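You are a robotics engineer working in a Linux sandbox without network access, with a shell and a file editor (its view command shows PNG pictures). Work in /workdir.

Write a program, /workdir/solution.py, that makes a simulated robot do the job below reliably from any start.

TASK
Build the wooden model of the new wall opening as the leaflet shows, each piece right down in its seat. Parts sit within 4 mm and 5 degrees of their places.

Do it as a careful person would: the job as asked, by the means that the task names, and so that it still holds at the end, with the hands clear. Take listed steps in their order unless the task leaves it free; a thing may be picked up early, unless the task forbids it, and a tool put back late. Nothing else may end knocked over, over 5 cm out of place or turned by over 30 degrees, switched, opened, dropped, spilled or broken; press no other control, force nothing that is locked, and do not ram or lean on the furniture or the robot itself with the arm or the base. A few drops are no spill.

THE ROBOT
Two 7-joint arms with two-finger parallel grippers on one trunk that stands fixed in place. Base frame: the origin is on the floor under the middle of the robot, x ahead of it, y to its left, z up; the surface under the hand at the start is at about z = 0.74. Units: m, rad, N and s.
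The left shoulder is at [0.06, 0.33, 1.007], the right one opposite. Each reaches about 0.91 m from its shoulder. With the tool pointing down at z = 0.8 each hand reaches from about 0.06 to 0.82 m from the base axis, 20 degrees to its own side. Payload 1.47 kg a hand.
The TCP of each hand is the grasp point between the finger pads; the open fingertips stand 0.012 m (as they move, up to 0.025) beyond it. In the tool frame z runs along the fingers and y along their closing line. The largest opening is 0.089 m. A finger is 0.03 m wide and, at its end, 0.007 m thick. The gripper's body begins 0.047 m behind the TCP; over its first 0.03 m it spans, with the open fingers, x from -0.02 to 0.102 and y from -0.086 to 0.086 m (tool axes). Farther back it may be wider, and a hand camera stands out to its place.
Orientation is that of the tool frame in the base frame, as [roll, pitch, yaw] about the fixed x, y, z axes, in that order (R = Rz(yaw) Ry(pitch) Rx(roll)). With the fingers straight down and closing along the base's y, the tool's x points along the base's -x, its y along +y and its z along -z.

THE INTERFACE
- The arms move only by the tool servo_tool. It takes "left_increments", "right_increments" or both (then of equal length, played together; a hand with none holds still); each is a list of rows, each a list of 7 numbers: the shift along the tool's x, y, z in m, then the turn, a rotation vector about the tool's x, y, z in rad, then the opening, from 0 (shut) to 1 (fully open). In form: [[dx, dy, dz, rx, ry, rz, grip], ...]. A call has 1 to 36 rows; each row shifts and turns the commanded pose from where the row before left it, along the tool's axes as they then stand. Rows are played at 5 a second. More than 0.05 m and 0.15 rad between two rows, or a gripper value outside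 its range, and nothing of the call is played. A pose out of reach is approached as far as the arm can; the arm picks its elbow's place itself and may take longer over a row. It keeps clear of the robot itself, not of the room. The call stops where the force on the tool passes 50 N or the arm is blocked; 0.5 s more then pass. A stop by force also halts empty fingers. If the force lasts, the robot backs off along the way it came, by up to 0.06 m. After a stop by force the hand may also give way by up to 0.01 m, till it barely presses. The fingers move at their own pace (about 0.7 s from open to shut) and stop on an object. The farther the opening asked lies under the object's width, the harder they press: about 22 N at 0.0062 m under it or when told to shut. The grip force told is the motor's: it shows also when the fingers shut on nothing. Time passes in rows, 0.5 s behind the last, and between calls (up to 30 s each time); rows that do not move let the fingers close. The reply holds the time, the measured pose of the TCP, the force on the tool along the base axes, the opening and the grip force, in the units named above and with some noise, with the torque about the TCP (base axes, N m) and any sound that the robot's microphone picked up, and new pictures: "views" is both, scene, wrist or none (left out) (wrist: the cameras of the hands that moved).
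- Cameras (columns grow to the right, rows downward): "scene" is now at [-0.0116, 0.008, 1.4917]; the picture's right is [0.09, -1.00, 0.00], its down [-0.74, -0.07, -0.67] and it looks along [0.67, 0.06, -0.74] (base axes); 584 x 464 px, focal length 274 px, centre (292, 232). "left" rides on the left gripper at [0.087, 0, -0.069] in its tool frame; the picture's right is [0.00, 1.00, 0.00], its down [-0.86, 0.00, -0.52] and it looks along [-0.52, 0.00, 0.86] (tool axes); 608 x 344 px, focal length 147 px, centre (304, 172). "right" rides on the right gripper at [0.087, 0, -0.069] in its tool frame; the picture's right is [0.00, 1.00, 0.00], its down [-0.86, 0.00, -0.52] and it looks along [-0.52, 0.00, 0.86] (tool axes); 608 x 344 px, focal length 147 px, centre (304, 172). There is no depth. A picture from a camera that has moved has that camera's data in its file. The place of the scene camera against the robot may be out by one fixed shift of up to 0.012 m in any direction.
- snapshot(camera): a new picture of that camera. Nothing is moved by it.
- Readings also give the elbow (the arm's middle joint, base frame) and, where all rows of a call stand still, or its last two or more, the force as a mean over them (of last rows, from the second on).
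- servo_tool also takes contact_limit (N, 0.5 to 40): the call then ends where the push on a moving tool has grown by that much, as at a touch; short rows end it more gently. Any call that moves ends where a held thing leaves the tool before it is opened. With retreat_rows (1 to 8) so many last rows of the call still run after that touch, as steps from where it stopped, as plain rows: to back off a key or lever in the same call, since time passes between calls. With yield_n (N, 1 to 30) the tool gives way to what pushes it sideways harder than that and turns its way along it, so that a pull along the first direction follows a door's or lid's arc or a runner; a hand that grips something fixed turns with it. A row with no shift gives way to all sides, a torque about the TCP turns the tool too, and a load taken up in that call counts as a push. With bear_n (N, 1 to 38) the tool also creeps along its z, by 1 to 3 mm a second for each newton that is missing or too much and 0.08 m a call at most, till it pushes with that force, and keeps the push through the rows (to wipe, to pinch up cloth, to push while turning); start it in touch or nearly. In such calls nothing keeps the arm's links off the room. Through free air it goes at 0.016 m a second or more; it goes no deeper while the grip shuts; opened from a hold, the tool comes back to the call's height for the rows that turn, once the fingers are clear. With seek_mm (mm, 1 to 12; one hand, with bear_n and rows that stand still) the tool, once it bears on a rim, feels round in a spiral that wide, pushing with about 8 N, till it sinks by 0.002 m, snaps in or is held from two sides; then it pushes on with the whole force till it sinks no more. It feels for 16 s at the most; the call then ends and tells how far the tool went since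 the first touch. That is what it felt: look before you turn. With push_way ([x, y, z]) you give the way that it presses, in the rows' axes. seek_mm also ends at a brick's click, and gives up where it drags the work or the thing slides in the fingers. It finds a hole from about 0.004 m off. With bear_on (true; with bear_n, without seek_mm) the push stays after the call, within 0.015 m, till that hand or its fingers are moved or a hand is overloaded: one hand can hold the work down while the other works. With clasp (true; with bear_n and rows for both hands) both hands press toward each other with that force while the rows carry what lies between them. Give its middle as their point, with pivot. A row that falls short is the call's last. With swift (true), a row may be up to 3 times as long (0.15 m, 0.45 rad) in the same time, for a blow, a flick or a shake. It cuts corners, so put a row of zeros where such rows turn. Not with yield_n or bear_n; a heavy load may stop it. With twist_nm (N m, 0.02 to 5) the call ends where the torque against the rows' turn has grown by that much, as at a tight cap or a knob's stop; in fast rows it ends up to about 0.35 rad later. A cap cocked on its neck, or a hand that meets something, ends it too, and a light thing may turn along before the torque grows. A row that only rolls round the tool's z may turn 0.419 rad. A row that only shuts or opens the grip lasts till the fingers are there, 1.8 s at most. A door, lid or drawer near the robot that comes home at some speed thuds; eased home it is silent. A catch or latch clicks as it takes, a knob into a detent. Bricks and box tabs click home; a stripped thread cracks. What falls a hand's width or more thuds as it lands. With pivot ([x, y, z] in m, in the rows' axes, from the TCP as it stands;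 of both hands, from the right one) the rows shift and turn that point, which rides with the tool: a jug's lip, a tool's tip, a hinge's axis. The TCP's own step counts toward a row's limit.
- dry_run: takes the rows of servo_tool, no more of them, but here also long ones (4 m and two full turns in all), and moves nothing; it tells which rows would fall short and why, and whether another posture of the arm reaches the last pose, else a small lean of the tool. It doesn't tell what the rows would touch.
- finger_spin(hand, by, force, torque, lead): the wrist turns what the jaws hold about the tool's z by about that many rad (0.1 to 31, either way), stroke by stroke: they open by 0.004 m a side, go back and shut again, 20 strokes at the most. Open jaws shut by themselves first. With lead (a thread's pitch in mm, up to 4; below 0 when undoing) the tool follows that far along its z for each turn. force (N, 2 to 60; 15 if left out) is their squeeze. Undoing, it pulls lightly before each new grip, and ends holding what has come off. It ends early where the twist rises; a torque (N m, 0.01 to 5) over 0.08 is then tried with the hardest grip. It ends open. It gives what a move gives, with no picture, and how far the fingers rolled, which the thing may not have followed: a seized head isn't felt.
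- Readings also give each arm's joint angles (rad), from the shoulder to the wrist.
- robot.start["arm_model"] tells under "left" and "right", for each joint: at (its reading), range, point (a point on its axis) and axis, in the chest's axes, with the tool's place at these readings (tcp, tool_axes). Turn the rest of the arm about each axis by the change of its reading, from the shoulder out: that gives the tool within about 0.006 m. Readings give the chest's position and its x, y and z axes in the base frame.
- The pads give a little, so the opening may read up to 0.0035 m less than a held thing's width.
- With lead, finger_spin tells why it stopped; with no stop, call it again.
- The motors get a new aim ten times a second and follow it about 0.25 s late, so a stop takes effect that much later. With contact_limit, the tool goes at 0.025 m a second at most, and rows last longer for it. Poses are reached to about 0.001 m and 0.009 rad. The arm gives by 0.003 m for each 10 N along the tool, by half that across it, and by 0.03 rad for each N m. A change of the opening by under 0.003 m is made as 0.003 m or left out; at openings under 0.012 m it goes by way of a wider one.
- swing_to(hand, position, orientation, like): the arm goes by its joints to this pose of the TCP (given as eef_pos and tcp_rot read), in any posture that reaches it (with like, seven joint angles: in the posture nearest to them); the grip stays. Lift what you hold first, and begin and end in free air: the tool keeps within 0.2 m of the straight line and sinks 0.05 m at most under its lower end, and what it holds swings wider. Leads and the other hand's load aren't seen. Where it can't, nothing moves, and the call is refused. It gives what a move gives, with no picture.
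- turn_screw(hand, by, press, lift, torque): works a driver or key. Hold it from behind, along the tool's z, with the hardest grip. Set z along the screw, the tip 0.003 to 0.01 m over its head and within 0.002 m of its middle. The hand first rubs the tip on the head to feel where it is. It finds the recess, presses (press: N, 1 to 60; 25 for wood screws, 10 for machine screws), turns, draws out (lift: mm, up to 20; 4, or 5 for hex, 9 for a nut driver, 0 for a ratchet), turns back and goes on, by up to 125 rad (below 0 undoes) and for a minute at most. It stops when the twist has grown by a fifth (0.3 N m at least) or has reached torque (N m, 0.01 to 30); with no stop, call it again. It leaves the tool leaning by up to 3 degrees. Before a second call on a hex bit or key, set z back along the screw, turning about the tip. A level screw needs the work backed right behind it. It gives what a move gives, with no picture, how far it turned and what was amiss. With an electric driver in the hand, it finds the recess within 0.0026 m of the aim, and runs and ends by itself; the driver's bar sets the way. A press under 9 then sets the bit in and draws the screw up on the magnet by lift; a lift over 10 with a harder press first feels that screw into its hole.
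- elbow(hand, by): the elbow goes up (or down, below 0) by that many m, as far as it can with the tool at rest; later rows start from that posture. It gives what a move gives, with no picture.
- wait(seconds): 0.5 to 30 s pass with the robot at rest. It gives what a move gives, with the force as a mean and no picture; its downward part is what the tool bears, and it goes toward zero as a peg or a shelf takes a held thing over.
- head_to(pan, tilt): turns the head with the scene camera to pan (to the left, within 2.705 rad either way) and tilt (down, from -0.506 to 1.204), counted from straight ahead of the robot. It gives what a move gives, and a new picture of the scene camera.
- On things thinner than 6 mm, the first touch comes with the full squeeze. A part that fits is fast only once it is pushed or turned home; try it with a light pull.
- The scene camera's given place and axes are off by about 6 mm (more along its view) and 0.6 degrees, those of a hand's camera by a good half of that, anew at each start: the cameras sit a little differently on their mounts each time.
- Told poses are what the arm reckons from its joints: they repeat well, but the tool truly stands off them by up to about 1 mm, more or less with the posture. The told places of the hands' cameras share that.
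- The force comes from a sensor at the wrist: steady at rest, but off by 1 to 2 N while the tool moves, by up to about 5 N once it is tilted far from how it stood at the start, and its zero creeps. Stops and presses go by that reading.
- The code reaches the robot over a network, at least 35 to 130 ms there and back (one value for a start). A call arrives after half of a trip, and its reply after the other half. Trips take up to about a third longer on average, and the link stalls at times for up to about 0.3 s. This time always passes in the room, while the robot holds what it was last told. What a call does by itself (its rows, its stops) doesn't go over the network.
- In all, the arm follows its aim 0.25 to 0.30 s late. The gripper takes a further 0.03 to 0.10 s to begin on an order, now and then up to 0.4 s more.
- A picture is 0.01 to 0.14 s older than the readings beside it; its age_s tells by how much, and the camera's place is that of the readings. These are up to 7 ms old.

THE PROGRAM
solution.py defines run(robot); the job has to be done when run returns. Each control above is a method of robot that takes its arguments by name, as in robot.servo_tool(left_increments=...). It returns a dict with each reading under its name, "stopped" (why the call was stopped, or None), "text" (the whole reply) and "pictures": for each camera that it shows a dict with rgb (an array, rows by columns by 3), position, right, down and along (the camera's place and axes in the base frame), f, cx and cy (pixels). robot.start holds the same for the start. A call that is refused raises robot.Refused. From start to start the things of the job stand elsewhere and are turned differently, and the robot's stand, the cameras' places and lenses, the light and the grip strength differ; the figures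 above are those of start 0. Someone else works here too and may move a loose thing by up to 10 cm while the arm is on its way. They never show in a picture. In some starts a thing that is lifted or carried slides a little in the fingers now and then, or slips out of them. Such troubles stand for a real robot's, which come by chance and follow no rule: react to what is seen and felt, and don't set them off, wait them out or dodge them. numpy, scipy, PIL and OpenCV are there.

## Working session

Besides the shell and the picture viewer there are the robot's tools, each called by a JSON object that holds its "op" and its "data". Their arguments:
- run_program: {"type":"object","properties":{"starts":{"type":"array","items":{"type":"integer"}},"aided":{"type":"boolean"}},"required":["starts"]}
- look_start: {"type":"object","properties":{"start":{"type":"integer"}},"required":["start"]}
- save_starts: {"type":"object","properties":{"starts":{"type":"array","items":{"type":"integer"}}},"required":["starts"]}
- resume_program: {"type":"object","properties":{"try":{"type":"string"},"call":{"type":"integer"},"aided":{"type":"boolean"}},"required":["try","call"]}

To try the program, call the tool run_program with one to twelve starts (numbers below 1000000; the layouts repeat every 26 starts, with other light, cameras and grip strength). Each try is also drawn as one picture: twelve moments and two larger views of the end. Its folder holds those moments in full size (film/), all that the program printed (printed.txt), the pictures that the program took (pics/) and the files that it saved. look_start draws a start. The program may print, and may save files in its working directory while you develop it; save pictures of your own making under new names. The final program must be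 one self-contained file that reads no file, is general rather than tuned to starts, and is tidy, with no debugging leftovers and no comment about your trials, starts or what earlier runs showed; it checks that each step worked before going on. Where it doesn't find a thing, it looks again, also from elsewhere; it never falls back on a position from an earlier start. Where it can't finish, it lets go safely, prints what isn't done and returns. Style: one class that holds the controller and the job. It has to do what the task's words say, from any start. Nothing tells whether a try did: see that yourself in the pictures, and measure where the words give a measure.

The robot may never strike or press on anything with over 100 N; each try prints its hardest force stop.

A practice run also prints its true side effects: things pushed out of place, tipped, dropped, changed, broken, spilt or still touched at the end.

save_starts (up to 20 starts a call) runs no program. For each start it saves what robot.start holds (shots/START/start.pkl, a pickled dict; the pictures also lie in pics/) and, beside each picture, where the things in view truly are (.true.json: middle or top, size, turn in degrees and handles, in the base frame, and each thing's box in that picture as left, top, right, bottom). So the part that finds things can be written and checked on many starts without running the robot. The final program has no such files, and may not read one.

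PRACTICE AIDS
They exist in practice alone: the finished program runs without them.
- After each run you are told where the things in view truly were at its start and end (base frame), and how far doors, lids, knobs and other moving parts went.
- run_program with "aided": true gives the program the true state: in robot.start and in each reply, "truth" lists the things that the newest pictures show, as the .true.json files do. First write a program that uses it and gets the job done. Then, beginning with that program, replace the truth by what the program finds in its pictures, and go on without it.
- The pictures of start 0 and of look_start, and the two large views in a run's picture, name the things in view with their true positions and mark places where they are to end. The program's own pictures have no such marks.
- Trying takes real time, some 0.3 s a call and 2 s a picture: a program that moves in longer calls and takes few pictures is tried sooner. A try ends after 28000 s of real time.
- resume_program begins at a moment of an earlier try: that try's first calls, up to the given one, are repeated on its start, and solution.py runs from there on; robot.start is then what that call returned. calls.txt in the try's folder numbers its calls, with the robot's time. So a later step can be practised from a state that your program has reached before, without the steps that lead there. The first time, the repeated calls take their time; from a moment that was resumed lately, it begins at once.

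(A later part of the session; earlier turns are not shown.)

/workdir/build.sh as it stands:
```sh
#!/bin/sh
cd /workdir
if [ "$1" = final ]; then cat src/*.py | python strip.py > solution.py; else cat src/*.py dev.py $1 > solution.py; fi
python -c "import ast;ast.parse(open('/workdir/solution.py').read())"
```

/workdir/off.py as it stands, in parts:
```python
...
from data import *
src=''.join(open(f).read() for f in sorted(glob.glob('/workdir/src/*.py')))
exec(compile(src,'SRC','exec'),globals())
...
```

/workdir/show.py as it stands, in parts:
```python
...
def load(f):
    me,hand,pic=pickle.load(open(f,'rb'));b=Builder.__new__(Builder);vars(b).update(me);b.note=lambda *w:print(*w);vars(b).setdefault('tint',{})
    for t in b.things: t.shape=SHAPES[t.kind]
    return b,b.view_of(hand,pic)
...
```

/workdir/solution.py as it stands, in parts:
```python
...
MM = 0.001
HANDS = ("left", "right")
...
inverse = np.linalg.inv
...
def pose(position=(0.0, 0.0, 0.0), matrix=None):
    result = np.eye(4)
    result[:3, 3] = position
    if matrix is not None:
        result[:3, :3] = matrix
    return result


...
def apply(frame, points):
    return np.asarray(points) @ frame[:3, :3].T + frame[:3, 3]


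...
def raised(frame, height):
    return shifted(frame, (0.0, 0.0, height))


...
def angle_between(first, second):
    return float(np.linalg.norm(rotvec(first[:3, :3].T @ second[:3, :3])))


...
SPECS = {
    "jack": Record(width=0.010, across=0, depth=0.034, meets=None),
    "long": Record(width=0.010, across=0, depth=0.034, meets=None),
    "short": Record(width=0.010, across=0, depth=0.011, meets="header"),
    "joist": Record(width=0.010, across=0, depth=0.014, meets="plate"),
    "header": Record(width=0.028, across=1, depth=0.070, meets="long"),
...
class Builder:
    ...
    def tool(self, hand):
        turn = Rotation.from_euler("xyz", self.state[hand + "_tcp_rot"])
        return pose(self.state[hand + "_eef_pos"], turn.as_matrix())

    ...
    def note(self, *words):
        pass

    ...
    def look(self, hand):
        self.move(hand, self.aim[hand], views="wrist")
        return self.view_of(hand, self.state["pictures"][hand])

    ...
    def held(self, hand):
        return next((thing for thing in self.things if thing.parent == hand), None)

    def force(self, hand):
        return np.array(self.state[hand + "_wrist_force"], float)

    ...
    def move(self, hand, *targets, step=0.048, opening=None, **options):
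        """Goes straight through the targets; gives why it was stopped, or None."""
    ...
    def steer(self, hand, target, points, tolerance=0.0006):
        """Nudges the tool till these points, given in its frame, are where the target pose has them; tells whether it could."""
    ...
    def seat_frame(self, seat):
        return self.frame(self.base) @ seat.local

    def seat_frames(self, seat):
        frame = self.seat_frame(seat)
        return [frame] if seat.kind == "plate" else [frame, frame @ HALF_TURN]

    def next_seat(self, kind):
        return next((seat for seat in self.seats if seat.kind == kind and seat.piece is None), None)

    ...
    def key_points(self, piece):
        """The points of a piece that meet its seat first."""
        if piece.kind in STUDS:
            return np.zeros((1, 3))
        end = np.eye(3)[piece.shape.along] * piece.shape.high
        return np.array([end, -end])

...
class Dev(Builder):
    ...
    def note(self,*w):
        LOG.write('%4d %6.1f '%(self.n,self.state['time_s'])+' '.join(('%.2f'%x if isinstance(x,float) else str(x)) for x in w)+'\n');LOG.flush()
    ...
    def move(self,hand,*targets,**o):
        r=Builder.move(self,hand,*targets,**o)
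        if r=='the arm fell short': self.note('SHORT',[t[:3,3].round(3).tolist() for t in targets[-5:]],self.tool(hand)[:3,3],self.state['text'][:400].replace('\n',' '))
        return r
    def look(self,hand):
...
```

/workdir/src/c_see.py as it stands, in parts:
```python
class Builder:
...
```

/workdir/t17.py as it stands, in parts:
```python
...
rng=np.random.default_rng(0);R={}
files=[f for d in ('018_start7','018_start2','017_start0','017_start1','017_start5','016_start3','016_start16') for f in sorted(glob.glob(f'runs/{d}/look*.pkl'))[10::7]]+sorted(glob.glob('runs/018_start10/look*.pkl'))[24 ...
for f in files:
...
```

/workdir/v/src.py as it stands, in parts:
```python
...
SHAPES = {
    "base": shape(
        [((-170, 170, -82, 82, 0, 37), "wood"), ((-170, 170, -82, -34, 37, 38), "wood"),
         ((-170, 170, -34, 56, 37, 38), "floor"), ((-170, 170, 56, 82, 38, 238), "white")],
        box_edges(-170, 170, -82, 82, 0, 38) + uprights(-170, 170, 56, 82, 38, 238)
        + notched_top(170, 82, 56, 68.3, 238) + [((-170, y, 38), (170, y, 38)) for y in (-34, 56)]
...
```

```bash
cd /workdir && cat mkresume.py; cat ed.py; awk '$1>=455 && $1<=530' runs/019_start11/log.txt | grep -vE " route | stand | search " | cut -c1-130
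```

```text
"""mkresume.py RUN LOOK [code]: solution.py that goes on from the state pickled at that look"""
import sys,glob,pickle,base64,zlib,os
d=glob.glob('/workdir/runs/'+sys.argv[1]+'*')[0];me,hand,pic=pickle.load(open(f'{d}/look{int(sys.argv[2]):04d}.pkl','rb'))
code=sys.argv[3] if len(sys.argv)>3 else 'self.finish()'
open('/workdir/v/res.py','w').write('''
import base64,zlib
def _init(self,robot):
    self.robot=robot;vars(self).update(pickle.loads(zlib.decompress(base64.b64decode(%r))));self.state.update(robot.start)
    for t in self.things: t.shape=SHAPES[t.kind]
Dev.__init__=_init
def _build(self):
%s
Dev.build=_build
'''%(base64.b64encode(zlib.compress(pickle.dumps(me))),'\n'.join('    '+l for l in code.split('\\n'))))
os.system('/workdir/build.sh v/res.py');print(os.path.basename(d),me['n'])
def sub(p,a,b):
    p=p if '.' in p else [f for f in __import__('glob').glob('/workdir/src/'+p+'_*.py')][0]
    s=open(p).read();assert a in s,(p,a);open(p,'w').write(s.replace(a,b))
def cut(p,a,b,new):
    p=p if '.' in p else [f for f in __import__('glob').glob('/workdir/src/'+p+'_*.py')][0]
    s=open(p).read();i=s.index(a);j=s.index(b,i) if b else len(s);open(p,'w').write(s[:i]+new+s[j:])
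 455 1056.0 confirm base 0.97 0.97 [ 0.046 -0.253] 0
 455 1056.0 refine plate 0.96 175.00 [-1.5 -0.2  0.4] [ 6. -0. -1.]
 455 1056.0 sits plate [-1.5 -0.3  0.4] [ 6. -0. -1.]
 455 1056.0 take joist left 0.37 0.50 0.00 [0.    0.    0.032]
 458 1064.3 confirm joist 0.92 0.92 [ 0.331 -0.158] 0
 459 1067.0 steer [[0.2, 0.0, -2.2]]
 460 1067.8 steer [[0.1, -0.1, -0.4]]
 461 1069.0 shut 9.90 [-1.2  0.5  0.2]
 465 1079.0    truth joist 21 held [ 0.8  0.4 -0.3] tilt 11 dyaw 0.1
 466 1083.8 grip 0.74 21.35 [-1.2  0.   3.   1.5  0.  -2.2] [-0. 46. -0.]
 468 1087.2    truth joist 21 held [ 0.2  0.5 -0.1] tilt 1 dyaw 0.6
 468 1087.2 confirm base 0.95 0.95 [-0.002 -0.835] 0
 468 1087.2 refine plate 0.87 135.00 [-0.9  0.  -0.4] [ 5. -1. -2.]
 469 1088.7 steer [[-0.6, -0.1, -0.0], [-0.6, -0.4, -0.3]]
 470 1089.5 steer [[0.3, 0.5, 0.4], [0.3, 0.2, 0.1]]
 471 1092.9 down -0.40 [-1.2  0.6  3.1] False
 475 1099.0 confirm base 0.92 0.92 [ 0.172 -0.144] 1
 475 1099.0 refine joist 0.80 62.00 [-0.2 -1.  -1. ] [ 5. -9. -6.]
 475 1099.0 sits joist [-0.3 -1.  -1. ] [ 5. -9. -6.]
 475 1099.0 take joist left 0.59 0.60 0.00 [0.    0.    0.032]
 479 1113.1 confirm joist 0.85 0.85 [ 0.702 -0.475] 0
 480 1115.8 steer [[-0.6, 0.0, -2.8]]
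 481 1116.6 steer [[0.4, -0.1, -0.9]]
 482 1117.8 shut 9.90 [-2.6 -0.7 -0.9]
 486 1128.6    truth joist 17 held [-0.8  0.4 -0.8] tilt 16 dyaw 0.1
 487 1133.4 grip 0.74 20.67 [-0.6 -0.  -0.5 -1.1  0.   0.2] [-0. -6.  0.]
 489 1138.5    truth joist 17 held [-0.7  0.4 -1.1] tilt 1 dyaw -0.6
 489 1138.5 confirm base 0.92 0.92 [ 0.345 -0.238] 0
 489 1138.5 refine plate 0.85 93.00 [-1.7 -0.1  0.4] [ 3. -2. -1.]
 490 1140.0 steer [[0.1, 0.0, -0.3], [0.1, -0.1, -0.6]]
 491 1143.6 down 1.50 [-1.7  0.9  4. ] False
 495 1148.5 confirm base 0.90 0.90 [-0.059 -0.117] 0
 495 1148.5 refine joist 0.79 60.00 [ 0.   0.5 -1.1] [ 5. -9. -8.]
 495 1148.5 sits joist [-0.1  0.4 -1.1] [ 5. -9. -8.]
 495 1148.5 take joist right 0.29 0.50 0.00 [0.    0.    0.032]
 500 1164.0 confirm joist 0.94 0.95 [-0.685  0.642] 7
 501 1166.7 steer [[-0.1, -0.5, -1.6]]
 502 1167.9 shut 9.90 [0.6 0.8 0.6]
 506 1179.2    truth joist 18 held [ 0.6 -0.3 -2.1] tilt 10 dyaw -0.3
 507 1184.0 grip 0.60 11.05 [-0.2 -0.   2.3  1.1 -0.  -0.1] [ 0. 21.  0.]
 509 1189.0    truth joist 18 held [ 0.6 -0.4 -2.3] tilt 2 dyaw 0.1
 509 1189.0 confirm base 0.94 0.95 [-1.49   0.855] 0
 509 1189.0 refine plate 0.84 73.00 [ 0.5 -0.2 -0.1] [-3.  1. -1.]
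 510 1190.5 steer [[-0.4, 0.0, -0.8], [-0.3, 0.4, -1.0]]
 511 1192.7 STOP stopped in row 8 (right hand): touch
 511 1192.7 down 14.00 [0.6 0.5 0.2] True
 515 1202.2    truth joist 18 held [-0.5 -0.3 -1.2] tilt 13 dyaw -0.2
 516 1207.2 grip 0.59 10.62 [ 1.4 -0.  -1.9 -1.  -0.   2.3] [  0. -38.  -0.]
 518 1210.7    truth joist 18 held [-0.2 -0.8 -1.3] tilt 1 dyaw 0.1
 518 1210.7 confirm base 0.96 0.96 [0.521 0.468] 0
 518 1210.7 refine plate 0.86 79.00 [-1.6  0.2  0.4] [-3.  1. -1.]
 519 1212.2 steer [[-0.2, -0.3, 0.7], [-0.2, 0.1, 0.5]]
 520 1216.0 STOP stopped in row 14 (right hand): touch
 520 1216.0 down 1.30 [0.4 0.4 1. ] True
 524 1220.6 confirm base 0.94 0.94 [-0.212 -0.283] 0
 524 1220.6 refine joist 0.75 65.00 [-0.7  0.1  0.2] [-4.  2.  2.]
 524 1220.6 sits joist [-0.6  0.1  0.2] [-4.  2.  2.]
 524 1220.6 take joist right 2.32 0.40 0.00 [0.    0.    0.032]
 528 1228.3 confirm joist 0.70 0.71 [-0.088 -0.398] 2
 529 1230.9 steer [[-0.1, 0.0, -1.9]]
 530 1231.9 shut 9.90 [0.  0.3 0.3]
```

```bash
cd /workdir && cat > v/code.txt <<'EOF'
hand=[h for h in HANDS if self.held(h)][0];piece=self.held(hand);seat=self.next_seat(piece.kind)
depth=SPECS[piece.kind].depth
frame=min(self.seat_frames(seat),key=lambda f:angle_between(f,self.frame(piece)))
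for off in [(0,0),(1,0),(-1,0),(1.5,0),(-1.5,0),(2,0),(-2,0),(2.5,0),(-2.5,0),(3,0),(-3,0),(0,1),(0,-1),(0,1.5),(0,-1.5),(0,2),(0,-2),(0,2.5),(0,-2.5),(0,3),(0,-3),(0,0)]:
    goal=self.seat_frame(seat)@pose((off[0]*MM,off[1]*MM,0))@inverse(self.seat_frame(seat))@frame
    entry=raised(goal,depth+0.004)@inverse(piece.local)
    self.move(hand,self.aim[hand]@inverse(self.tool(hand))@entry,step=0.005,contact_limit=5)
    self.steer(hand,entry,apply(piece.local,self.key_points(piece)),0.0004)
    p0=(inverse(self.seat_frame(seat))@self.frame(piece))[:3,3]*1000
    st=self.move(hand,raised(self.aim[hand],-0.015),step=0.00125,contact_limit=10)
    p1=(inverse(self.seat_frame(seat))@self.frame(piece))[:3,3]*1000
    self.note('PECK',off,p0.round(1),p1.round(1),bool(st),self.force(hand),self.state[hand+'_torque'],self.state[hand+'_opening']*1000)
    self.move(hand,raised(self.aim[hand],goal[2,3]+depth+0.005-self.frame(piece)[2,3]),step=0.005,contact_limit=15)
self.look(hand)
EOF
sed -i "s/^code=.*/code=sys.argv[3] if len(sys.argv)>3 else open('\/workdir\/v\/code.txt').read().rstrip().replace('\\\\n','\\\\\\\\n')/" mkresume.py; grep -n "^code" mkresume.py; python mkresume.py 019_start11 93; tail -22 solution.py | cut -c1-150
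```

```text
4:code=sys.argv[3] if len(sys.argv)>3 else open('/workdir/v/code.txt').read().rstrip().replace('\n','\\n')
019_start11 93

import base64,zlib
def _init(self,robot):
    self.robot=robot;vars(self).update(pickle.loads(zlib.decompress(base64.b64decode(b'eJzsnQeAVEW+9YcoqGvOritmzDmHP4Z1XFDWrOuqOMBIkLTDoGJE1EV0VBxHZFG
    for t in self.things: t.shape=SHAPES[t.kind]
Dev.__init__=_init
def _build(self):
    hand=[h for h in HANDS if self.held(h)][0];piece=self.held(hand);seat=self.next_seat(piece.kind)
    depth=SPECS[piece.kind].depth
    frame=min(self.seat_frames(seat),key=lambda f:angle_between(f,self.frame(piece)))
    for off in [(0,0),(1,0),(-1,0),(1.5,0),(-1.5,0),(2,0),(-2,0),(2.5,0),(-2.5,0),(3,0),(-3,0),(0,1),(0,-1),(0,1.5),(0,-1.5),(0,2),(0,-2),(0,2.5),(0,-
        goal=self.seat_frame(seat)@pose((off[0]*MM,off[1]*MM,0))@inverse(self.seat_frame(seat))@frame
        entry=raised(goal,depth+0.004)@inverse(piece.local)
        self.move(hand,self.aim[hand]@inverse(self.tool(hand))@entry,step=0.005,contact_limit=5)
        self.steer(hand,entry,apply(piece.local,self.key_points(piece)),0.0004)
        p0=(inverse(self.seat_frame(seat))@self.frame(piece))[:3,3]*1000
        st=self.move(hand,raised(self.aim[hand],-0.015),step=0.00125,contact_limit=10)
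        p1=(inverse(self.seat_frame(seat))@self.frame(piece))[:3,3]*1000
        self.note('PECK',off,p0.round(1),p1.round(1),bool(st),self.force(hand),self.state[hand+'_torque'],self.state[hand+'_opening']*1000)
        self.move(hand,raised(self.aim[hand],goal[2,3]+depth+0.005-self.frame(piece)[2,3]),step=0.005,contact_limit=15)
    self.look(hand)
Dev.build=_build
```

```bash
cd /workdir && ls runs | tail -5; sed -n '90,96p' runs/019_start11/calls.txt | cut -c1-160
```

```text
018_start7
018_start9
019_start10
019_start11
019_start14
90 224.3 s servo_tool
91 229.1 s servo_tool
92 232.8 s servo_tool
93 234.4 s servo_tool
94 235.8 s servo_tool
95 236.6 s servo_tool
96 239.3 s servo_tool
```

{"op": "resume_program", "data": {"try": "019_start11", "call": 93, "aided": true}}

```text
start 11: the program ran to its end; ended at 387 s after 117 calls; force stops 0; side effects: fm jack1 is still touched; picture: runs/020_start11/film.png
truly, at the start (base frame, m): model floor and wall middle [0.739, -0.084, 0.859], turned -92.0 degrees; long model stud middle [0.772, -0.381, 0.849], turned -76.0 degrees; long model stud middle [0.756, -0.319, 0.849], turned -76.0 degrees; long model stud middle [0.718, -0.395, 0.849], turned -76.0 degrees; long model stud middle [0.702, -0.333, 0.849], turned -76.0 degrees; model jack stud middle [0.664, -0.409, 0.814], turned -76.0 degrees; model jack stud middle [0.648, -0.347, 0.814], turned -76.0 degrees; short model stud middle [0.609, -0.422, 0.771], turned -76.0 degrees; short model stud middle [0.594, -0.36, 0.771], turned -76.0 degrees; short model stud middle [0.539, -0.374, 0.771], turned -76.0 degrees; model header middle [0.664, 0.202, 0.754], turned -85.0 degrees; model top plate middle [0.444, -0.208, 0.756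], turned 79.0 degrees; model joist middle [0.463, 0.039, 0.751], turned -79.0 degrees; model joist middle [0.523, 0.126, 0.751], turned 114.0 degrees; model joist middle [0.607, -0.108, 0.751], turned 19.0 degrees; model joist middle [0.555, 0.292, 0.751], turned -94.0 degrees
truly, at the end (base frame, m): model floor and wall middle [0.739, -0.084, 0.859], turned -92.0 degrees; long model stud middle [0.772, -0.381, 0.849], turned -76.0 degrees; long model stud middle [0.756, -0.319, 0.849], turned -76.0 degrees; long model stud middle [0.718, -0.395, 0.849], turned -76.0 degrees; long model stud middle [0.702, -0.333, 0.849], turned -76.0 degrees; model jack stud middle [0.686, -0.157, 0.814], turned -92.0 degrees; model jack stud middle [0.689, -0.006, 0.854], turned -93.0 degrees; short model stud middle [0.609, -0.422, 0.771], turned -76.0 degrees; short model stud middle [0.594, -0.36, 0.771], turned -76.0 degrees; short model stud middle [0.539, -0.374, 0.771], turned -76.0 degrees; model header middle [0.667, 0.253, 0.754], turned -83.0 degrees; model top plate middle [0.444, -0.208, 0.756], turned 79.0 degrees; model joist middle [0.463, 0.039, 0.751], turned -79.0 degrees; model joist middle [0.523, 0.126, 0.751], turned 114.0 degrees; model joist middle [0.607, -0.108, 0.751], turned 19.0 degrees; model joist middle [0.555, 0.292, 0.751], turned -94.0 degrees
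real 167 s, cpu 1, looks 31
```

```bash
cd /workdir && grep -E "PECK|truth" runs/020_start11/log.txt | cut -c1-150
```

```text
  97  240.2 PECK (0, 0) [-0.3 -0.3 38.7] [ 0.3 -0.3 23.2] False [0.2 0.  0. ] [-0.01, 0.02, 0.01] 9.90
 101  246.1 PECK (1, 0) [ 0.9 -0.4 37.2] [ 0.2 -0.4 22.9] False [0.1 0.9 0.2] [0.07, -0.01, 0.01] 9.90
 104  251.3 PECK (-1, 0) [-1.3  0.1 37.6] [-0.7 -0.9 22.6] False [-0.7 -0.7  0.7] [-0.1, 0.12, 0.01] 9.90
 111  259.4 PECK (1.5, 0) [ 1.8 -0.1 37.2] [ 0.5  0.3 33.1] True [-0.1  0.1  0.4] [-0.03, 0.01, 0.0] 9.90
 116  265.8 PECK (-1.5, 0) [-1.5  0.1 38.5] [-0.5 -0.2 22.6] False [ 0.1 -0.6  0.4] [-0.13, 0.04, 0.0] 9.90
 119  270.8 PECK (2, 0) [ 2.3 -0.1 38. ] [ 1.9 -0.2 33.6] True [0.5 0.2 0.6] [-0.05, 0.02, -0.01] 9.90
 126  278.8 PECK (-2, 0) [-1.4  0.5 37.5] [-0.5  0.6 22.6] False [-0.3 -1.3  0.5] [-0.19, 0.11, 0.02] 9.90
 129  283.8 PECK (2.5, 0) [ 2.3 -0.3 37.9] [ 2.2  0.4 33.6] True [ 0.4 -0.1  0.8] [-0.02, 0.06, 0.0] 9.90
 132  288.8 PECK (-2.5, 0) [-2.2  0.1 38.1] [-1.2  0.1 23.6] False [ 0.6 -2.3  1.1] [-0.31, 0.01, 0.03] 9.90
 139  297.4 PECK (3, 0) [ 2.5  0.2 38.1] [ 2.3  1.2 33.8] True [ 0.2 -0.1  1. ] [-0.05, 0.04, 0.0] 9.90
 146  305.4 PECK (-3, 0) [-3.1 -0.6 37.7] [-3.3 -0.6 33.7] True [0.4 0.3 0.7] [-0.08, 0.03, -0.02] 9.90
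 153  313.5 PECK (0, 1) [ 0.5  0.4 37.5] [ 0.2  0.8 22.1] False [0.4 0.2 0.1] [-0.03, 0.06, 0.0] 9.90
 159  321.1 PECK (0, -1) [-0.  -1.2 38.3] [-0.4 -0.2 23.1] False [ 0.8 -0.2  0.3] [-0.06, 0.01, 0.01] 9.90
 162  326.1 PECK (0, 1.5) [ 0.4  1.6 38.1] [-0.4  1.6 32.9] True [0.5 0.  0.3] [-0.01, 0.09, 0.01] 9.90
 169  334.2 PECK (0, -1.5) [-1.2 -1.9 38.6] [-0.7 -0.5 33.2] True [0.7 0.2 0.8] [-0.03, -0.01, 0.0] 9.90
 173  339.8 PECK (0, 2) [ 0.3  1.8 38.4] [ 0.   1.5 23.6] False [ 0.3 -0.1  0.2] [0.01, 0.04, 0.02] 9.90
 180  348.2 PECK (0, -2) [-1.6 -2.7 37.4] [-1.4 -1.5 33.1] True [0.4 0.  0.7] [0.0, 0.08, 0.01] 9.90
 187  356.5 PECK (0, 2.5) [-0.2  2.8 38.2] [ 0.2  2.9 22.8] False [0.5 0.1 0.3] [-0.01, 0.06, 0.0] 9.90
 194  365.0 PECK (0, -2.5) [ 0.3 -1.9 38.5] [-0.8 -1.5 32.9] True [ 0.7 -0.2  0.8] [-0.04, 0.02, 0.01] 9.90
 201  373.6 PECK (0, 3) [-1.4  4.  38. ] [-1.6  3.9 32.5] True [ 0.6 -0.1  0.7] [-0.02, 0.01, 0.01] 9.90
 204  378.7 PECK (0, -3) [-0.2 -3.2 38. ] [-0.7 -2.2 32.7] True [ 0.7 -0.3  1. ] [-0.04, 0.07, 0.01] 9.90
 207  383.8 PECK (0, 0) [ 0.3 -0.2 38.4] [-0.1  1.4 32.3] True [ 0.7 -0.2  1.1] [-0.06, 0.06, 0.0] 9.90
 209  385.6    truth jack 5 held [-2.9 -0.1  1. ] tilt 5 dyaw -0.6
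```

```bash
cd /workdir && awk '$1>=104 && $1<=207' runs/020_start11/log.txt | grep -E "steer|PECK" | cut -c1-70 | head -60; sed -n '165,180p' runs/020_start11/trace.txt | cut -c1-10 >/dev/null; awk '$1>=174 && $1<=180' runs/020_start11/trace.txt | cut -c1-150
```

```text
 104  251.3 PECK (-1, 0) [-1.3  0.1 37.6] [-0.7 -0.9 22.6] False [-0.7
 106  253.5 steer [[0.3, -0.8, -0.0]]
 107  254.3 steer [[0.4, 0.1, 0.9]]
 108  255.1 steer [[0.5, 0.3, -0.6]]
 109  255.9 steer [[-0.8, 0.0, -0.3]]
 111  259.4 PECK (1.5, 0) [ 1.8 -0.1 37.2] [ 0.5  0.3 33.1] True [-0.1
 113  261.2 steer [[-1.2, 0.7, 0.8]]
 114  262.0 steer [[0.3, -0.9, -0.3]]
 115  262.8 steer [[-0.1, 0.0, -0.5]]
 116  265.8 PECK (-1.5, 0) [-1.5  0.1 38.5] [-0.5 -0.2 22.6] False [ 0
 118  268.0 steer [[0.1, 0.3, -0.0]]
 119  270.8 PECK (2, 0) [ 2.3 -0.1 38. ] [ 1.9 -0.2 33.6] True [0.5 0.
 121  272.6 steer [[0.1, 0.5, -0.8]]
 122  273.4 steer [[0.4, -0.7, 0.6]]
 123  274.2 steer [[0.6, 0.6, -0.5]]
 124  275.0 steer [[-0.6, -0.8, -0.6]]
 126  278.8 PECK (-2, 0) [-1.4  0.5 37.5] [-0.5  0.6 22.6] False [-0.3
 128  281.0 steer [[0.3, -0.2, 0.1]]
 129  283.8 PECK (2.5, 0) [ 2.3 -0.3 37.9] [ 2.2  0.4 33.6] True [ 0.4
 131  285.8 steer [[-0.0, 0.3, -0.1]]
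 132  288.8 PECK (-2.5, 0) [-2.2  0.1 38.1] [-1.2  0.1 23.6] False [ 0
 134  291.1 steer [[-0.4, 0.9, 0.6]]
 135  291.9 steer [[-0.2, 0.5, -0.4]]
 136  292.7 steer [[1.0, -0.6, 1.1]]
 137  293.5 steer [[-1.2, 0.8, -0.3]]
 139  297.4 PECK (3, 0) [ 2.5  0.2 38.1] [ 2.3  1.2 33.8] True [ 0.2 -
 141  299.4 steer [[0.3, 0.8, 0.3]]
 142  300.2 steer [[-0.5, -0.4, 0.4]]
 143  301.0 steer [[0.6, -0.3, 0.5]]
 144  301.8 steer [[-1.3, 1.0, -0.8]]
 146  305.4 PECK (-3, 0) [-3.1 -0.6 37.7] [-3.3 -0.6 33.7] True [0.4 0
 148  307.4 steer [[0.4, -1.1, 0.8]]
 149  308.2 steer [[0.3, -1.4, -0.3]]
 150  308.9 steer [[0.4, 0.9, -0.1]]
 151  309.8 steer [[-1.5, 0.3, -0.0]]
 153  313.5 PECK (0, 1) [ 0.5  0.4 37.5] [ 0.2  0.8 22.1] False [0.4 0
 155  315.7 steer [[0.0, -0.6, 0.1]]
 156  316.5 steer [[0.6, -0.8, 0.5]]
 157  317.3 steer [[0.2, 1.3, -0.1]]
 158  318.1 steer [[0.2, -0.1, -0.3]]
 159  321.1 PECK (0, -1) [-0.  -1.2 38.3] [-0.4 -0.2 23.1] False [ 0.8
 161  323.3 steer [[-0.1, 0.4, -0.1]]
 162  326.1 PECK (0, 1.5) [ 0.4  1.6 38.1] [-0.4  1.6 32.9] True [0.5 
 164  327.9 steer [[-0.4, 0.5, -0.6]]
 165  328.7 steer [[-0.7, -1.0, 0.4]]
 166  329.5 steer [[0.8, 0.4, 0.4]]
 167  330.3 steer [[-0.5, 0.6, 0.6]]
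 169  334.2 PECK (0, -1.5) [-1.2 -1.9 38.6] [-0.7 -0.5 33.2] True [0.7
 171  336.0 steer [[0.7, 1.0, -0.0]]
 172  336.8 steer [[0.2, 0.3, -0.4]]
 173  339.8 PECK (0, 2) [ 0.3  1.8 38.4] [ 0.   1.5 23.6] False [ 0.3 
 175  342.0 steer [[-0.1, -0.7, 0.7]]
 176  342.8 steer [[0.0, -0.7, 0.7]]
 177  343.6 steer [[-0.4, 0.6, -0.4]]
 178  344.4 steer [[-0.4, 0.8, -0.3]]
 180  348.2 PECK (0, -2) [-1.6 -2.7 37.4] [-1.4 -1.5 33.1] True [0.4 0
 182  350.2 steer [[-0.8, 0.0, -0.0]]
 183  351.0 steer [[1.0, 0.9, -0.6]]
 184  351.8 steer [[-0.1, 0.5, 0.7]]
 185  352.7 steer [[-0.2, -1.2, -0.1]]
174 341.2 r rows4 [0.6942, -0.006, 0.9119] q[0.026, 0.738, 0.703, 1.454, -1.004, 0.857, 1.134] el[0.2859, -0.29, 1.197] F[0.4, 0.1, -0.2] w9.9 g23
175 342.0 r rows1 [0.6903, -0.0061, 0.9096] q[0.017, 0.728, 0.705, 1.48, -1.005, 0.838, 1.147] el[0.2841, -0.2921, 1.1991] F[0.7, 0.0, 0.0] w9.9 g22
176 342.8 r rows1 [0.6904, -0.0061, 0.9096] q[0.017, 0.728, 0.705, 1.48, -1.004, 0.838, 1.147] el[0.2841, -0.2921, 1.1991] F[0.6, 0.2, 0.0] w9.9 g23
177 343.6 r rows1 [0.6897, -0.0063, 0.9107] q[0.028, 0.723, 0.696, 1.482, -1.014, 0.845, 1.164] el[0.2829, -0.2901, 1.1999] F[0.4, -0.1, 0.1] w9.9 g23
178 344.4 r rows1 [0.6897, -0.0065, 0.9106] q[0.023, 0.721, 0.7, 1.485, -1.014, 0.84, 1.155] el[0.283, -0.291, 1.2] F[0.3, 0.1, 0.1] w9.9 g23
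179 345.2 r rows1 [0.6898, -0.0053, 0.9097] q[0.019, 0.726, 0.705, 1.482, -1.004, 0.838, 1.147] el[0.2839, -0.292, 1.199] F[0.2, 0.2, 0.1] w9.9 g23
180 348.2 r rows12 [0.6905, -0.0054, 0.9054] q[0.026, 0.73, 0.693, 1.484, -1.009, 0.827, 1.155] el[0.2841, -0.2909, 1.1979] F[0.4, 0.0, 0.7] w9.9 g22
```

```bash
cd /workdir && export OMP_NUM_THREADS=1 OPENBLAS_NUM_THREADS=1 && cat show.py | head -20 && cat > t19.py <<'EOF'
import sys,glob,pickle,re,numpy as np,ast
exec(''.join(open(f).read() for f in sorted(glob.glob('/workdir/src/*.py'))))
np.set_printoptions(precision=2,suppress=True,linewidth=200)
R=[]
for d in glob.glob('runs/019_start*')+glob.glob('runs/018_start[79]'):
    L=open(d+'/log.txt').read().splitlines();first={}
    for l in L:
        w=l.split()
        if len(w)>2 and w[2]=='steer': first.setdefault(int(w[0]),np.array(ast.literal_eval(l[l.index('['):])))
    for f in sorted(glob.glob(d+'/look*.pkl')):
        n=int(f[-8:-4])
        if n+1 not in first: continue
        me,hand,pic=pickle.load(open(f,'rb'));b=Builder.__new__(Builder);vars(b).update(me)
        p=b.held(hand)
        if not p: continue
        p.shape=SHAPES[p.kind];pts=apply(p.local,b.key_points(p))
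        e=(apply(b.aim[hand],pts)-apply(b.tool(hand),pts))*1000;m=first[n+1]
        R+= [(p.kind,e[i],m[i]) for i in range(len(e))]
for ks in (('long',),('jack',),('short',),('joist',),('header','plate')):
    E=np.array([r[1] for r in R if r[0] in ks]);M=np.array([r[2] for r in R if r[0] in ks])
    print(ks,len(E),'look rms',np.sqrt((E**2).mean(0)),'compensated',np.sqrt((M**2).mean(0)),'uncompensated',np.sqrt(((M+E)**2).mean(0)),'half',np.sqrt(((M+E/2)**2).mean(0)))
EOF
python t19.py
```

```text
from off import *
def load(f):
    me,hand,pic=pickle.load(open(f,'rb'));b=Builder.__new__(Builder);vars(b).update(me);b.note=lambda *w:print(*w);vars(b).setdefault('tint',{})
    for t in b.things: t.shape=SHAPES[t.kind]
    return b,b.view_of(hand,pic)
if __name__=='__main__':
    d=glob.glob('/workdir/runs/'+sys.argv[1]+'*')[0];ims=[]
    for n in sys.argv[2:]:
        b,v=load(f'{d}/look{int(n):04d}.pkl');im=draw(b,v,2)[:620,308:908].copy();cv2.putText(im,n,(3,20),0,.7,(255,255,0),2);ims.append(im)
    grid(ims,3)
('long',) 45 look rms [1.09 1.01 0.96] compensated [0.86 0.71 1.1 ] uncompensated [1.23 1.11 1.35] half [0.91 0.78 1.13]
('jack',) 23 look rms [1.03 0.94 0.9 ] compensated [0.62 0.59 0.48] uncompensated [1.03 0.93 1.  ] half [0.67 0.62 0.64]
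('short',) 22 look rms [1.13 0.91 1.27] compensated [0.43 0.48 0.43] uncompensated [1.09 0.86 1.43] half [0.61 0.52 0.85]
('joist',) 78 look rms [1.37 0.93 0.93] compensated [0.57 0.5  0.61] uncompensated [1.37 0.83 0.95] half [0.79 0.5  0.65]
('header', 'plate') 20 look rms [2.01 1.13 1.36] compensated [0.5  0.44 0.69] uncompensated [1.85 1.32 1.43] half [0.9  0.8  0.89]
```

```bash
cd /workdir && for p in 14:477 10:556 11:651; do s=${p%:*}; n=${p#*:}; echo == $s; awk -v n=$n '$1>=n && $1<=n+4' runs/019_start$s/log.txt | grep -E "refine|TROUBLE|confirm" | cut -c13-100 | head -24; done; echo; echo side checks; for s in 14 11 10; do grep -B1 " sits " runs/019_start$s/log.txt | grep refine | awk '{printf "%s:%s/%d ", $4,$5,$6}' | cut -c1-400; echo; done
```

```text
== 14
confirm base 0.94 0.94 [ 0.129 -0.077] 0
refine jack 0.79 123.00 [ 0.3  0.  -0. ] [ 19.   0. -13.]
refine jack 0.74 79.00 [-0.1  0.3 -0. ] [-8.  4.  2.]
refine long 0.74 75.00 [ 0.1 -0.   0. ] [  2.   2. -11.]
refine long 0.86 60.00 [ 0.1  0.4 -0. ] [ 3. -2. 15.]
refine header 0.73 146.87 [1.1 0.5 0.1] [ 4. -1. -1.]
refine short 0.67 23.00 [ 0.7 -0.2 -0. ] [2. 4. 1.]
refine short 0.60 10.00 [ 1.  -0.4  0. ] [ 3.  8. 16.]
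refine short 0.40 10.00 [ 0.9  0.1 -0. ] [-1.  7. 13.]
refine long 0.83 75.00 [0.  0.1 0. ] [ 4. -0. -7.]
refine long 0.90 120.00 [ 0.1  0.  -0. ] [-0. -4.  8.]
refine plate 0.83 415.88 [-1.3 -0.6  0.1] [ 2.  0. -1.]
refine joist 0.81 269.00 [-0.5 -0.1  0.1] [ -0.  16. -10.]
refine joist 0.78 245.00 [-0.8  0.1  0.1] [-2.  4. -8.]
refine joist 0.80 219.00 [-1.  -0.4 -0. ] [-2. 10. -9.]
refine joist 0.76 258.00 [-0.8 -0.5  0.1] [-0.  5. -9.]
refine joist 0.75 215.00 [-0.8 -0.9  0.3] [ -3.  -0. -10.]
refine joist 0.73 220.00 [-0.9 -1.9  0.4] [ 3.  0. -7.]
TROUBLE the short is not down in its seat
== 10
confirm base 0.75 0.76 [-0.215 -2.391] -2
refine jack 0.63 134.00 [0.6 0.2 0. ] [-13.  19. -29.]
refine jack 0.79 65.00 [-0.7  0.   0. ] [  1. -22.  14.]
refine long 0.78 112.00 [ 0.  -0.1 -0. ] [  3.   5. -11.]
refine long 0.64 68.00 [ 0.1 -0.3  0. ] [-4.  0. -5.]
refine header 0.63 204.81 [ 0.7 -0.3  0.1] [-4. -1.  1.]
refine short 0.67 21.00 [ 0.8  0.  -0. ] [-0.  6. -2.]
refine short 0.57 20.00 [ 0.1  0.1 -0. ] [0. 2. 9.]
refine short 0.36 19.00 [-0.5  0.1  0. ] [-0. -5.  2.]
refine long 0.69 114.00 [-0.3  0.3 -0. ] [  1.   3. -16.]
refine long 0.65 56.00 [ 0.1 -0.1 -0. ] [-1. -2.  6.]
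refine plate 0.89 570.55 [ 0.7  0.  -0.1] [-6.  1.  3.]
refine joist 0.73 187.00 [ 0.5  0.3 -0. ] [-0.  3.  3.]
refine joist 0.72 251.00 [ 0.6 -0.3 -0.6] [-1. 12.  3.]
refine joist 0.68 259.00 [ 0.5 -0.6 -0.9] [ 2. 10.  6.]
refine joist 0.77 233.63 [ 0.9 -0.1 -1. ] [ 5.  5. -1.]
refine joist 0.74 298.00 [ 0.8  0.2 -1.1] [-3.  5.  4.]
refine joist 0.70 312.00 [ 1.1  0.4 -0.9] [-1. 14.  8.]
TROUBLE the short is not down in its seat
== 11
confirm base 0.96 0.97 [0.384 0.064] -1
refine jack 0.82 97.00 [-0.  -0.3  0. ] [ -5.  -2. -11.]
refine jack 0.86 77.00 [ 0.3  0.  -0. ] [ -2.   4. -16.]
refine long 0.72 38.00 [ 0.1 -0.1 -0. ] [5. 7. 9.]
refine long 0.89 63.00 [-0.1  0.   0. ] [ 3.  3. 10.]
refine header 0.86 182.40 [ 1.1 -0.2  0.1] [ 3. -2. -6.]
refine short 0.69 24.00 [ 0.7 -0.5 -0. ] [ 4.  5. 12.]
refine short 0.64 10.00 [ 0.4 -0.1  0. ] [1. 3. 4.]
refine short 0.69 12.00 [ 0.6 -0.   0. ] [1. 4. 3.]
refine long 0.84 80.00 [-0.1 -0.1  0. ] [ 8. -2.  7.]
refine long 0.88 120.00 [-0.4  0.   0. ] [ 0.  3. -4.]
refine plate 0.87 450.00 [-1.1 -0.7  0.3] [-1. -1. -6.]
refine joist 0.82 284.00 [-0.5  0.1  0.4] [ 4. -0. -8.]
refine joist 0.86 274.00 [-0.1  0.4  0.5] [ -1. -15.  -7.]
refine joist 0.90 231.70 [-0.6  0.   0.2] [ -4. -10.  -8.]
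refine joist 0.80 270.07 [-0.4 -0.5  0.7] [ -8. -14. -13.]
refine joist 0.81 237.00 [-0.2 -1.3  0.4] [ -1. -14.  -8.]
refine joist 0.78 242.00 [-0.4 -1.7  0.6] [ -3. -16.  -8.]

side checks
jack:0.82/69 jack:0.79/69 long:0.87/75 long:0.89/63 header:0.91/143 short:0.87/45 short:0.84/45 short:0.90/45 long:0.85/75 long:0.85/75 plate:0.94/199 joist:0.69/80 joist:0.76/72 joist:0.82/80 joist:0.85/80 joist:0.80/80 joist:0.85/80 jack:0.79/123 jack:0.74/79 long:0.74/75 long:0.86/60 header:0.73/146 short:0.67/23 short:0.60/10 long:0.83/75 long:0.90/120 plate:0.83/415 joist:0.81/269 joist:0.78/

jack:0.86/69 jack:0.86/69 long:0.89/75 long:0.84/63 header:0.96/144 short:0.86/45 short:0.85/45 short:0.91/45 long:0.82/75 long:0.82/75 plate:0.96/175 joist:0.80/62 joist:0.79/60 joist:0.75/65 joist:0.83/66 joist:0.79/78 joist:0.71/77 jack:0.82/97 jack:0.86/77 long:0.72/38 long:0.89/63 header:0.86/182 short:0.69/24 short:0.64/10 short:0.69/12 long:0.84/80 long:0.88/120 plate:0.87/450 joist:0.82/28

jack:0.68/69 jack:0.71/69 long:0.89/63 long:0.82/75 header:0.95/144 short:0.78/45 short:0.82/45 short:0.78/45 long:0.91/75 long:0.79/75 plate:0.92/182 joist:0.68/80 joist:0.63/80 joist:0.70/77 joist:0.66/80 joist:0.64/79 joist:0.68/80 jack:0.63/134 jack:0.79/65 long:0.78/112 long:0.64/68 header:0.63/204 short:0.67/21 short:0.57/20 long:0.69/114 long:0.65/56 plate:0.89/570 joist:0.73/187 joist:0.72
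```

```bash
cd /workdir && grep "confirm base" runs/019_start10/log.txt | cut -c1-70 | awk '{printf "%s | ", $0; if (NR%2==0) print ""}' | head -22; grep -E "survey|confirm rack" runs/019_start10/log.txt | cut -c1-200 | head -6; cat zoom.py | head -20
```

```text
  66  174.9 confirm base 0.95 0.95 [ 0.116 -1.007] 1 |   93  211.2 confirm base 0.73 0.97 [ 5.096 -0.638] -28 | 
 107  249.8 confirm base 0.96 0.96 [ 0.507 -0.609] -1 |  116  278.3 confirm base 0.98 0.98 [-0.088  0.373] 0 | 
 127  309.9 confirm base 0.97 0.96 [-0.109  0.121] 0 |  133  320.1 confirm base 0.75 0.75 [-0.497 -0.744] -1 | 
 146  355.4 confirm base 0.97 0.97 [0.269 0.026] 1 |  155  385.0 confirm base 0.96 0.96 [-0.003  0.246] 0 | 
 161  395.3 confirm base 0.81 0.81 [-0.269 -0.254] -1 |  173  433.2 confirm base 0.88 0.88 [0.398 1.096] 1 | 
 179  443.4 confirm base 0.87 0.88 [-0.275 -0.102] 1 |  192  473.7 confirm base 0.88 0.88 [-0.068 -0.054] -1 | 
 198  483.9 confirm base 0.79 0.78 [-0.227 -0.26 ] 0 |  211  519.1 confirm base 0.86 0.85 [0.075 1.623] 0 | 
 220  534.5 confirm base 0.92 0.93 [ 0.123 -0.016] 0 |  234  568.8 confirm base 0.81 0.80 [ 0.416 -0.964] 0 | 
 241  580.0 confirm base 0.87 0.87 [-0.284 -0.635] 0 |  254  607.7 confirm base 0.85 0.85 [-0.116  0.46 ] 0 | 
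 263  619.0 confirm base 0.86 0.86 [-0.007 -0.232] -1 |  277  648.3 confirm base 0.90 0.90 [ 0.318 -0.026] 1 | 
 286  659.6 confirm base 0.87 0.86 [-0.084 -0.211] -1 |  297  690.7 confirm base 0.79 0.79 [0.001 0.725] 2 | 
 304  701.8 confirm base 0.83 0.84 [ 0.069 -0.169] -1 |  318  730.0 confirm base 0.84 0.84 [ 0.114 -0.866] -1 | 
 328  743.6 confirm base 0.83 0.83 [-0.721  0.417] -1 |  339  773.4 confirm base 0.75 0.75 [0.059 0.381] 3 | 
 345  782.2 confirm base 0.94 0.94 [ 0.436 -0.053] -1 |  358  811.9 confirm base 0.93 0.93 [-0.608  0.567] -3 | 
 364  821.0 confirm base 0.90 0.90 [0.599 0.503] 2 |  377  851.8 confirm base 0.78 0.78 [-0.2    0.013] -2 | 
 386  874.6 confirm base 0.90 0.90 [-0.019 -0.193] 1 |  395  897.5 confirm base 0.90 0.90 [-0.042  0.254] 1 | 
 404  919.5 confirm base 0.93 0.92 [-0.129 -0.235] -1 |  429  980.2 confirm base 0.93 0.93 [ 0.214 -0.749] 0 | 
 437  991.4 confirm base 0.75 0.75 [-0.031 -0.363] -2 |  452 1023.4 confirm base 0.94 0.94 [-0.174  1.268] 1 | 
 458 1032.9 confirm base 0.95 0.95 [0.219 0.084] 0 |  471 1065.0 confirm base 0.92 0.92 [ 0.081 -0.088] 0 | 
 480 1076.1 confirm base 0.92 0.92 [-0.391  0.266] 2 |  494 1107.9 confirm base 0.88 0.88 [ 0.301 -0.14 ] -2 | 
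 503 1127.6 confirm base 0.89 0.90 [-0.25   0.059] 1 |  509 1138.2 confirm base 0.83 0.82 [ 0.053 -0.055] 3 | 
 516 1157.3 confirm base 0.91 0.91 [0.256 0.855] -1 |  529 1180.1 confirm base 0.90 0.89 [-0.034 -0.247] -2 | 
  20   49.5 survey {'left': array([ 0.002, -0.001,  0.007,  0.007, -0.01 ,  0.002]), 'right': array([-0.   , -0.004,  0.002, -0.006, -0.003,  0.004])}
  97  222.5 confirm rack 0.84 0.85 [ 0.345 -0.229] -1
 137  329.6 confirm rack 0.88 0.88 [-0.308 -0.5  ] -1
 163  402.8 confirm rack 0.85 0.84 [-0.573 -0.876] 2
 183  448.6 confirm rack 0.93 0.92 [ 0.767 -0.046] -2
 225  545.6 confirm rack 0.80 0.79 [-0.561  0.368] 2
from show import *
def look(a):
    r,n=a.split(':');d=glob.glob('/workdir/runs/'+r)[0];f=min(glob.glob(d+'/look*.pkl'),key=lambda f:abs(int(f[-8:-4])-int(n)));return load(f)
def zoom(b,v,P,half=22,s=10,things=(),tag=''):
    u=b.project(v,np.array([P]))[0][0].round().astype(int);x0,y0=u-half
    im=np.pad((np.clip(v.image,0,1)**(1/2.2)*255).astype(np.uint8),((200,200),(200,200),(0,0)))[y0+200:y0+200+2*half,x0+200:x0+200+2*half]
    im=cv2.resize(im,None,fx=s,fy=s,interpolation=cv2.INTER_CUBIC)
    for t in things:
        Q=apply(b.frame(t),t.shape.points);Q=Q[b.visible(v,Q)]
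        for q in b.project(v,Q)[0]: cv2.circle(im,tuple(int(x) for x in np.round((q-(x0,y0)+.5)*s-.5)),2,(0,0,255),-1)
    cv2.putText(im,tag,(3,20),0,.6,(255,0,0),2);return im
```

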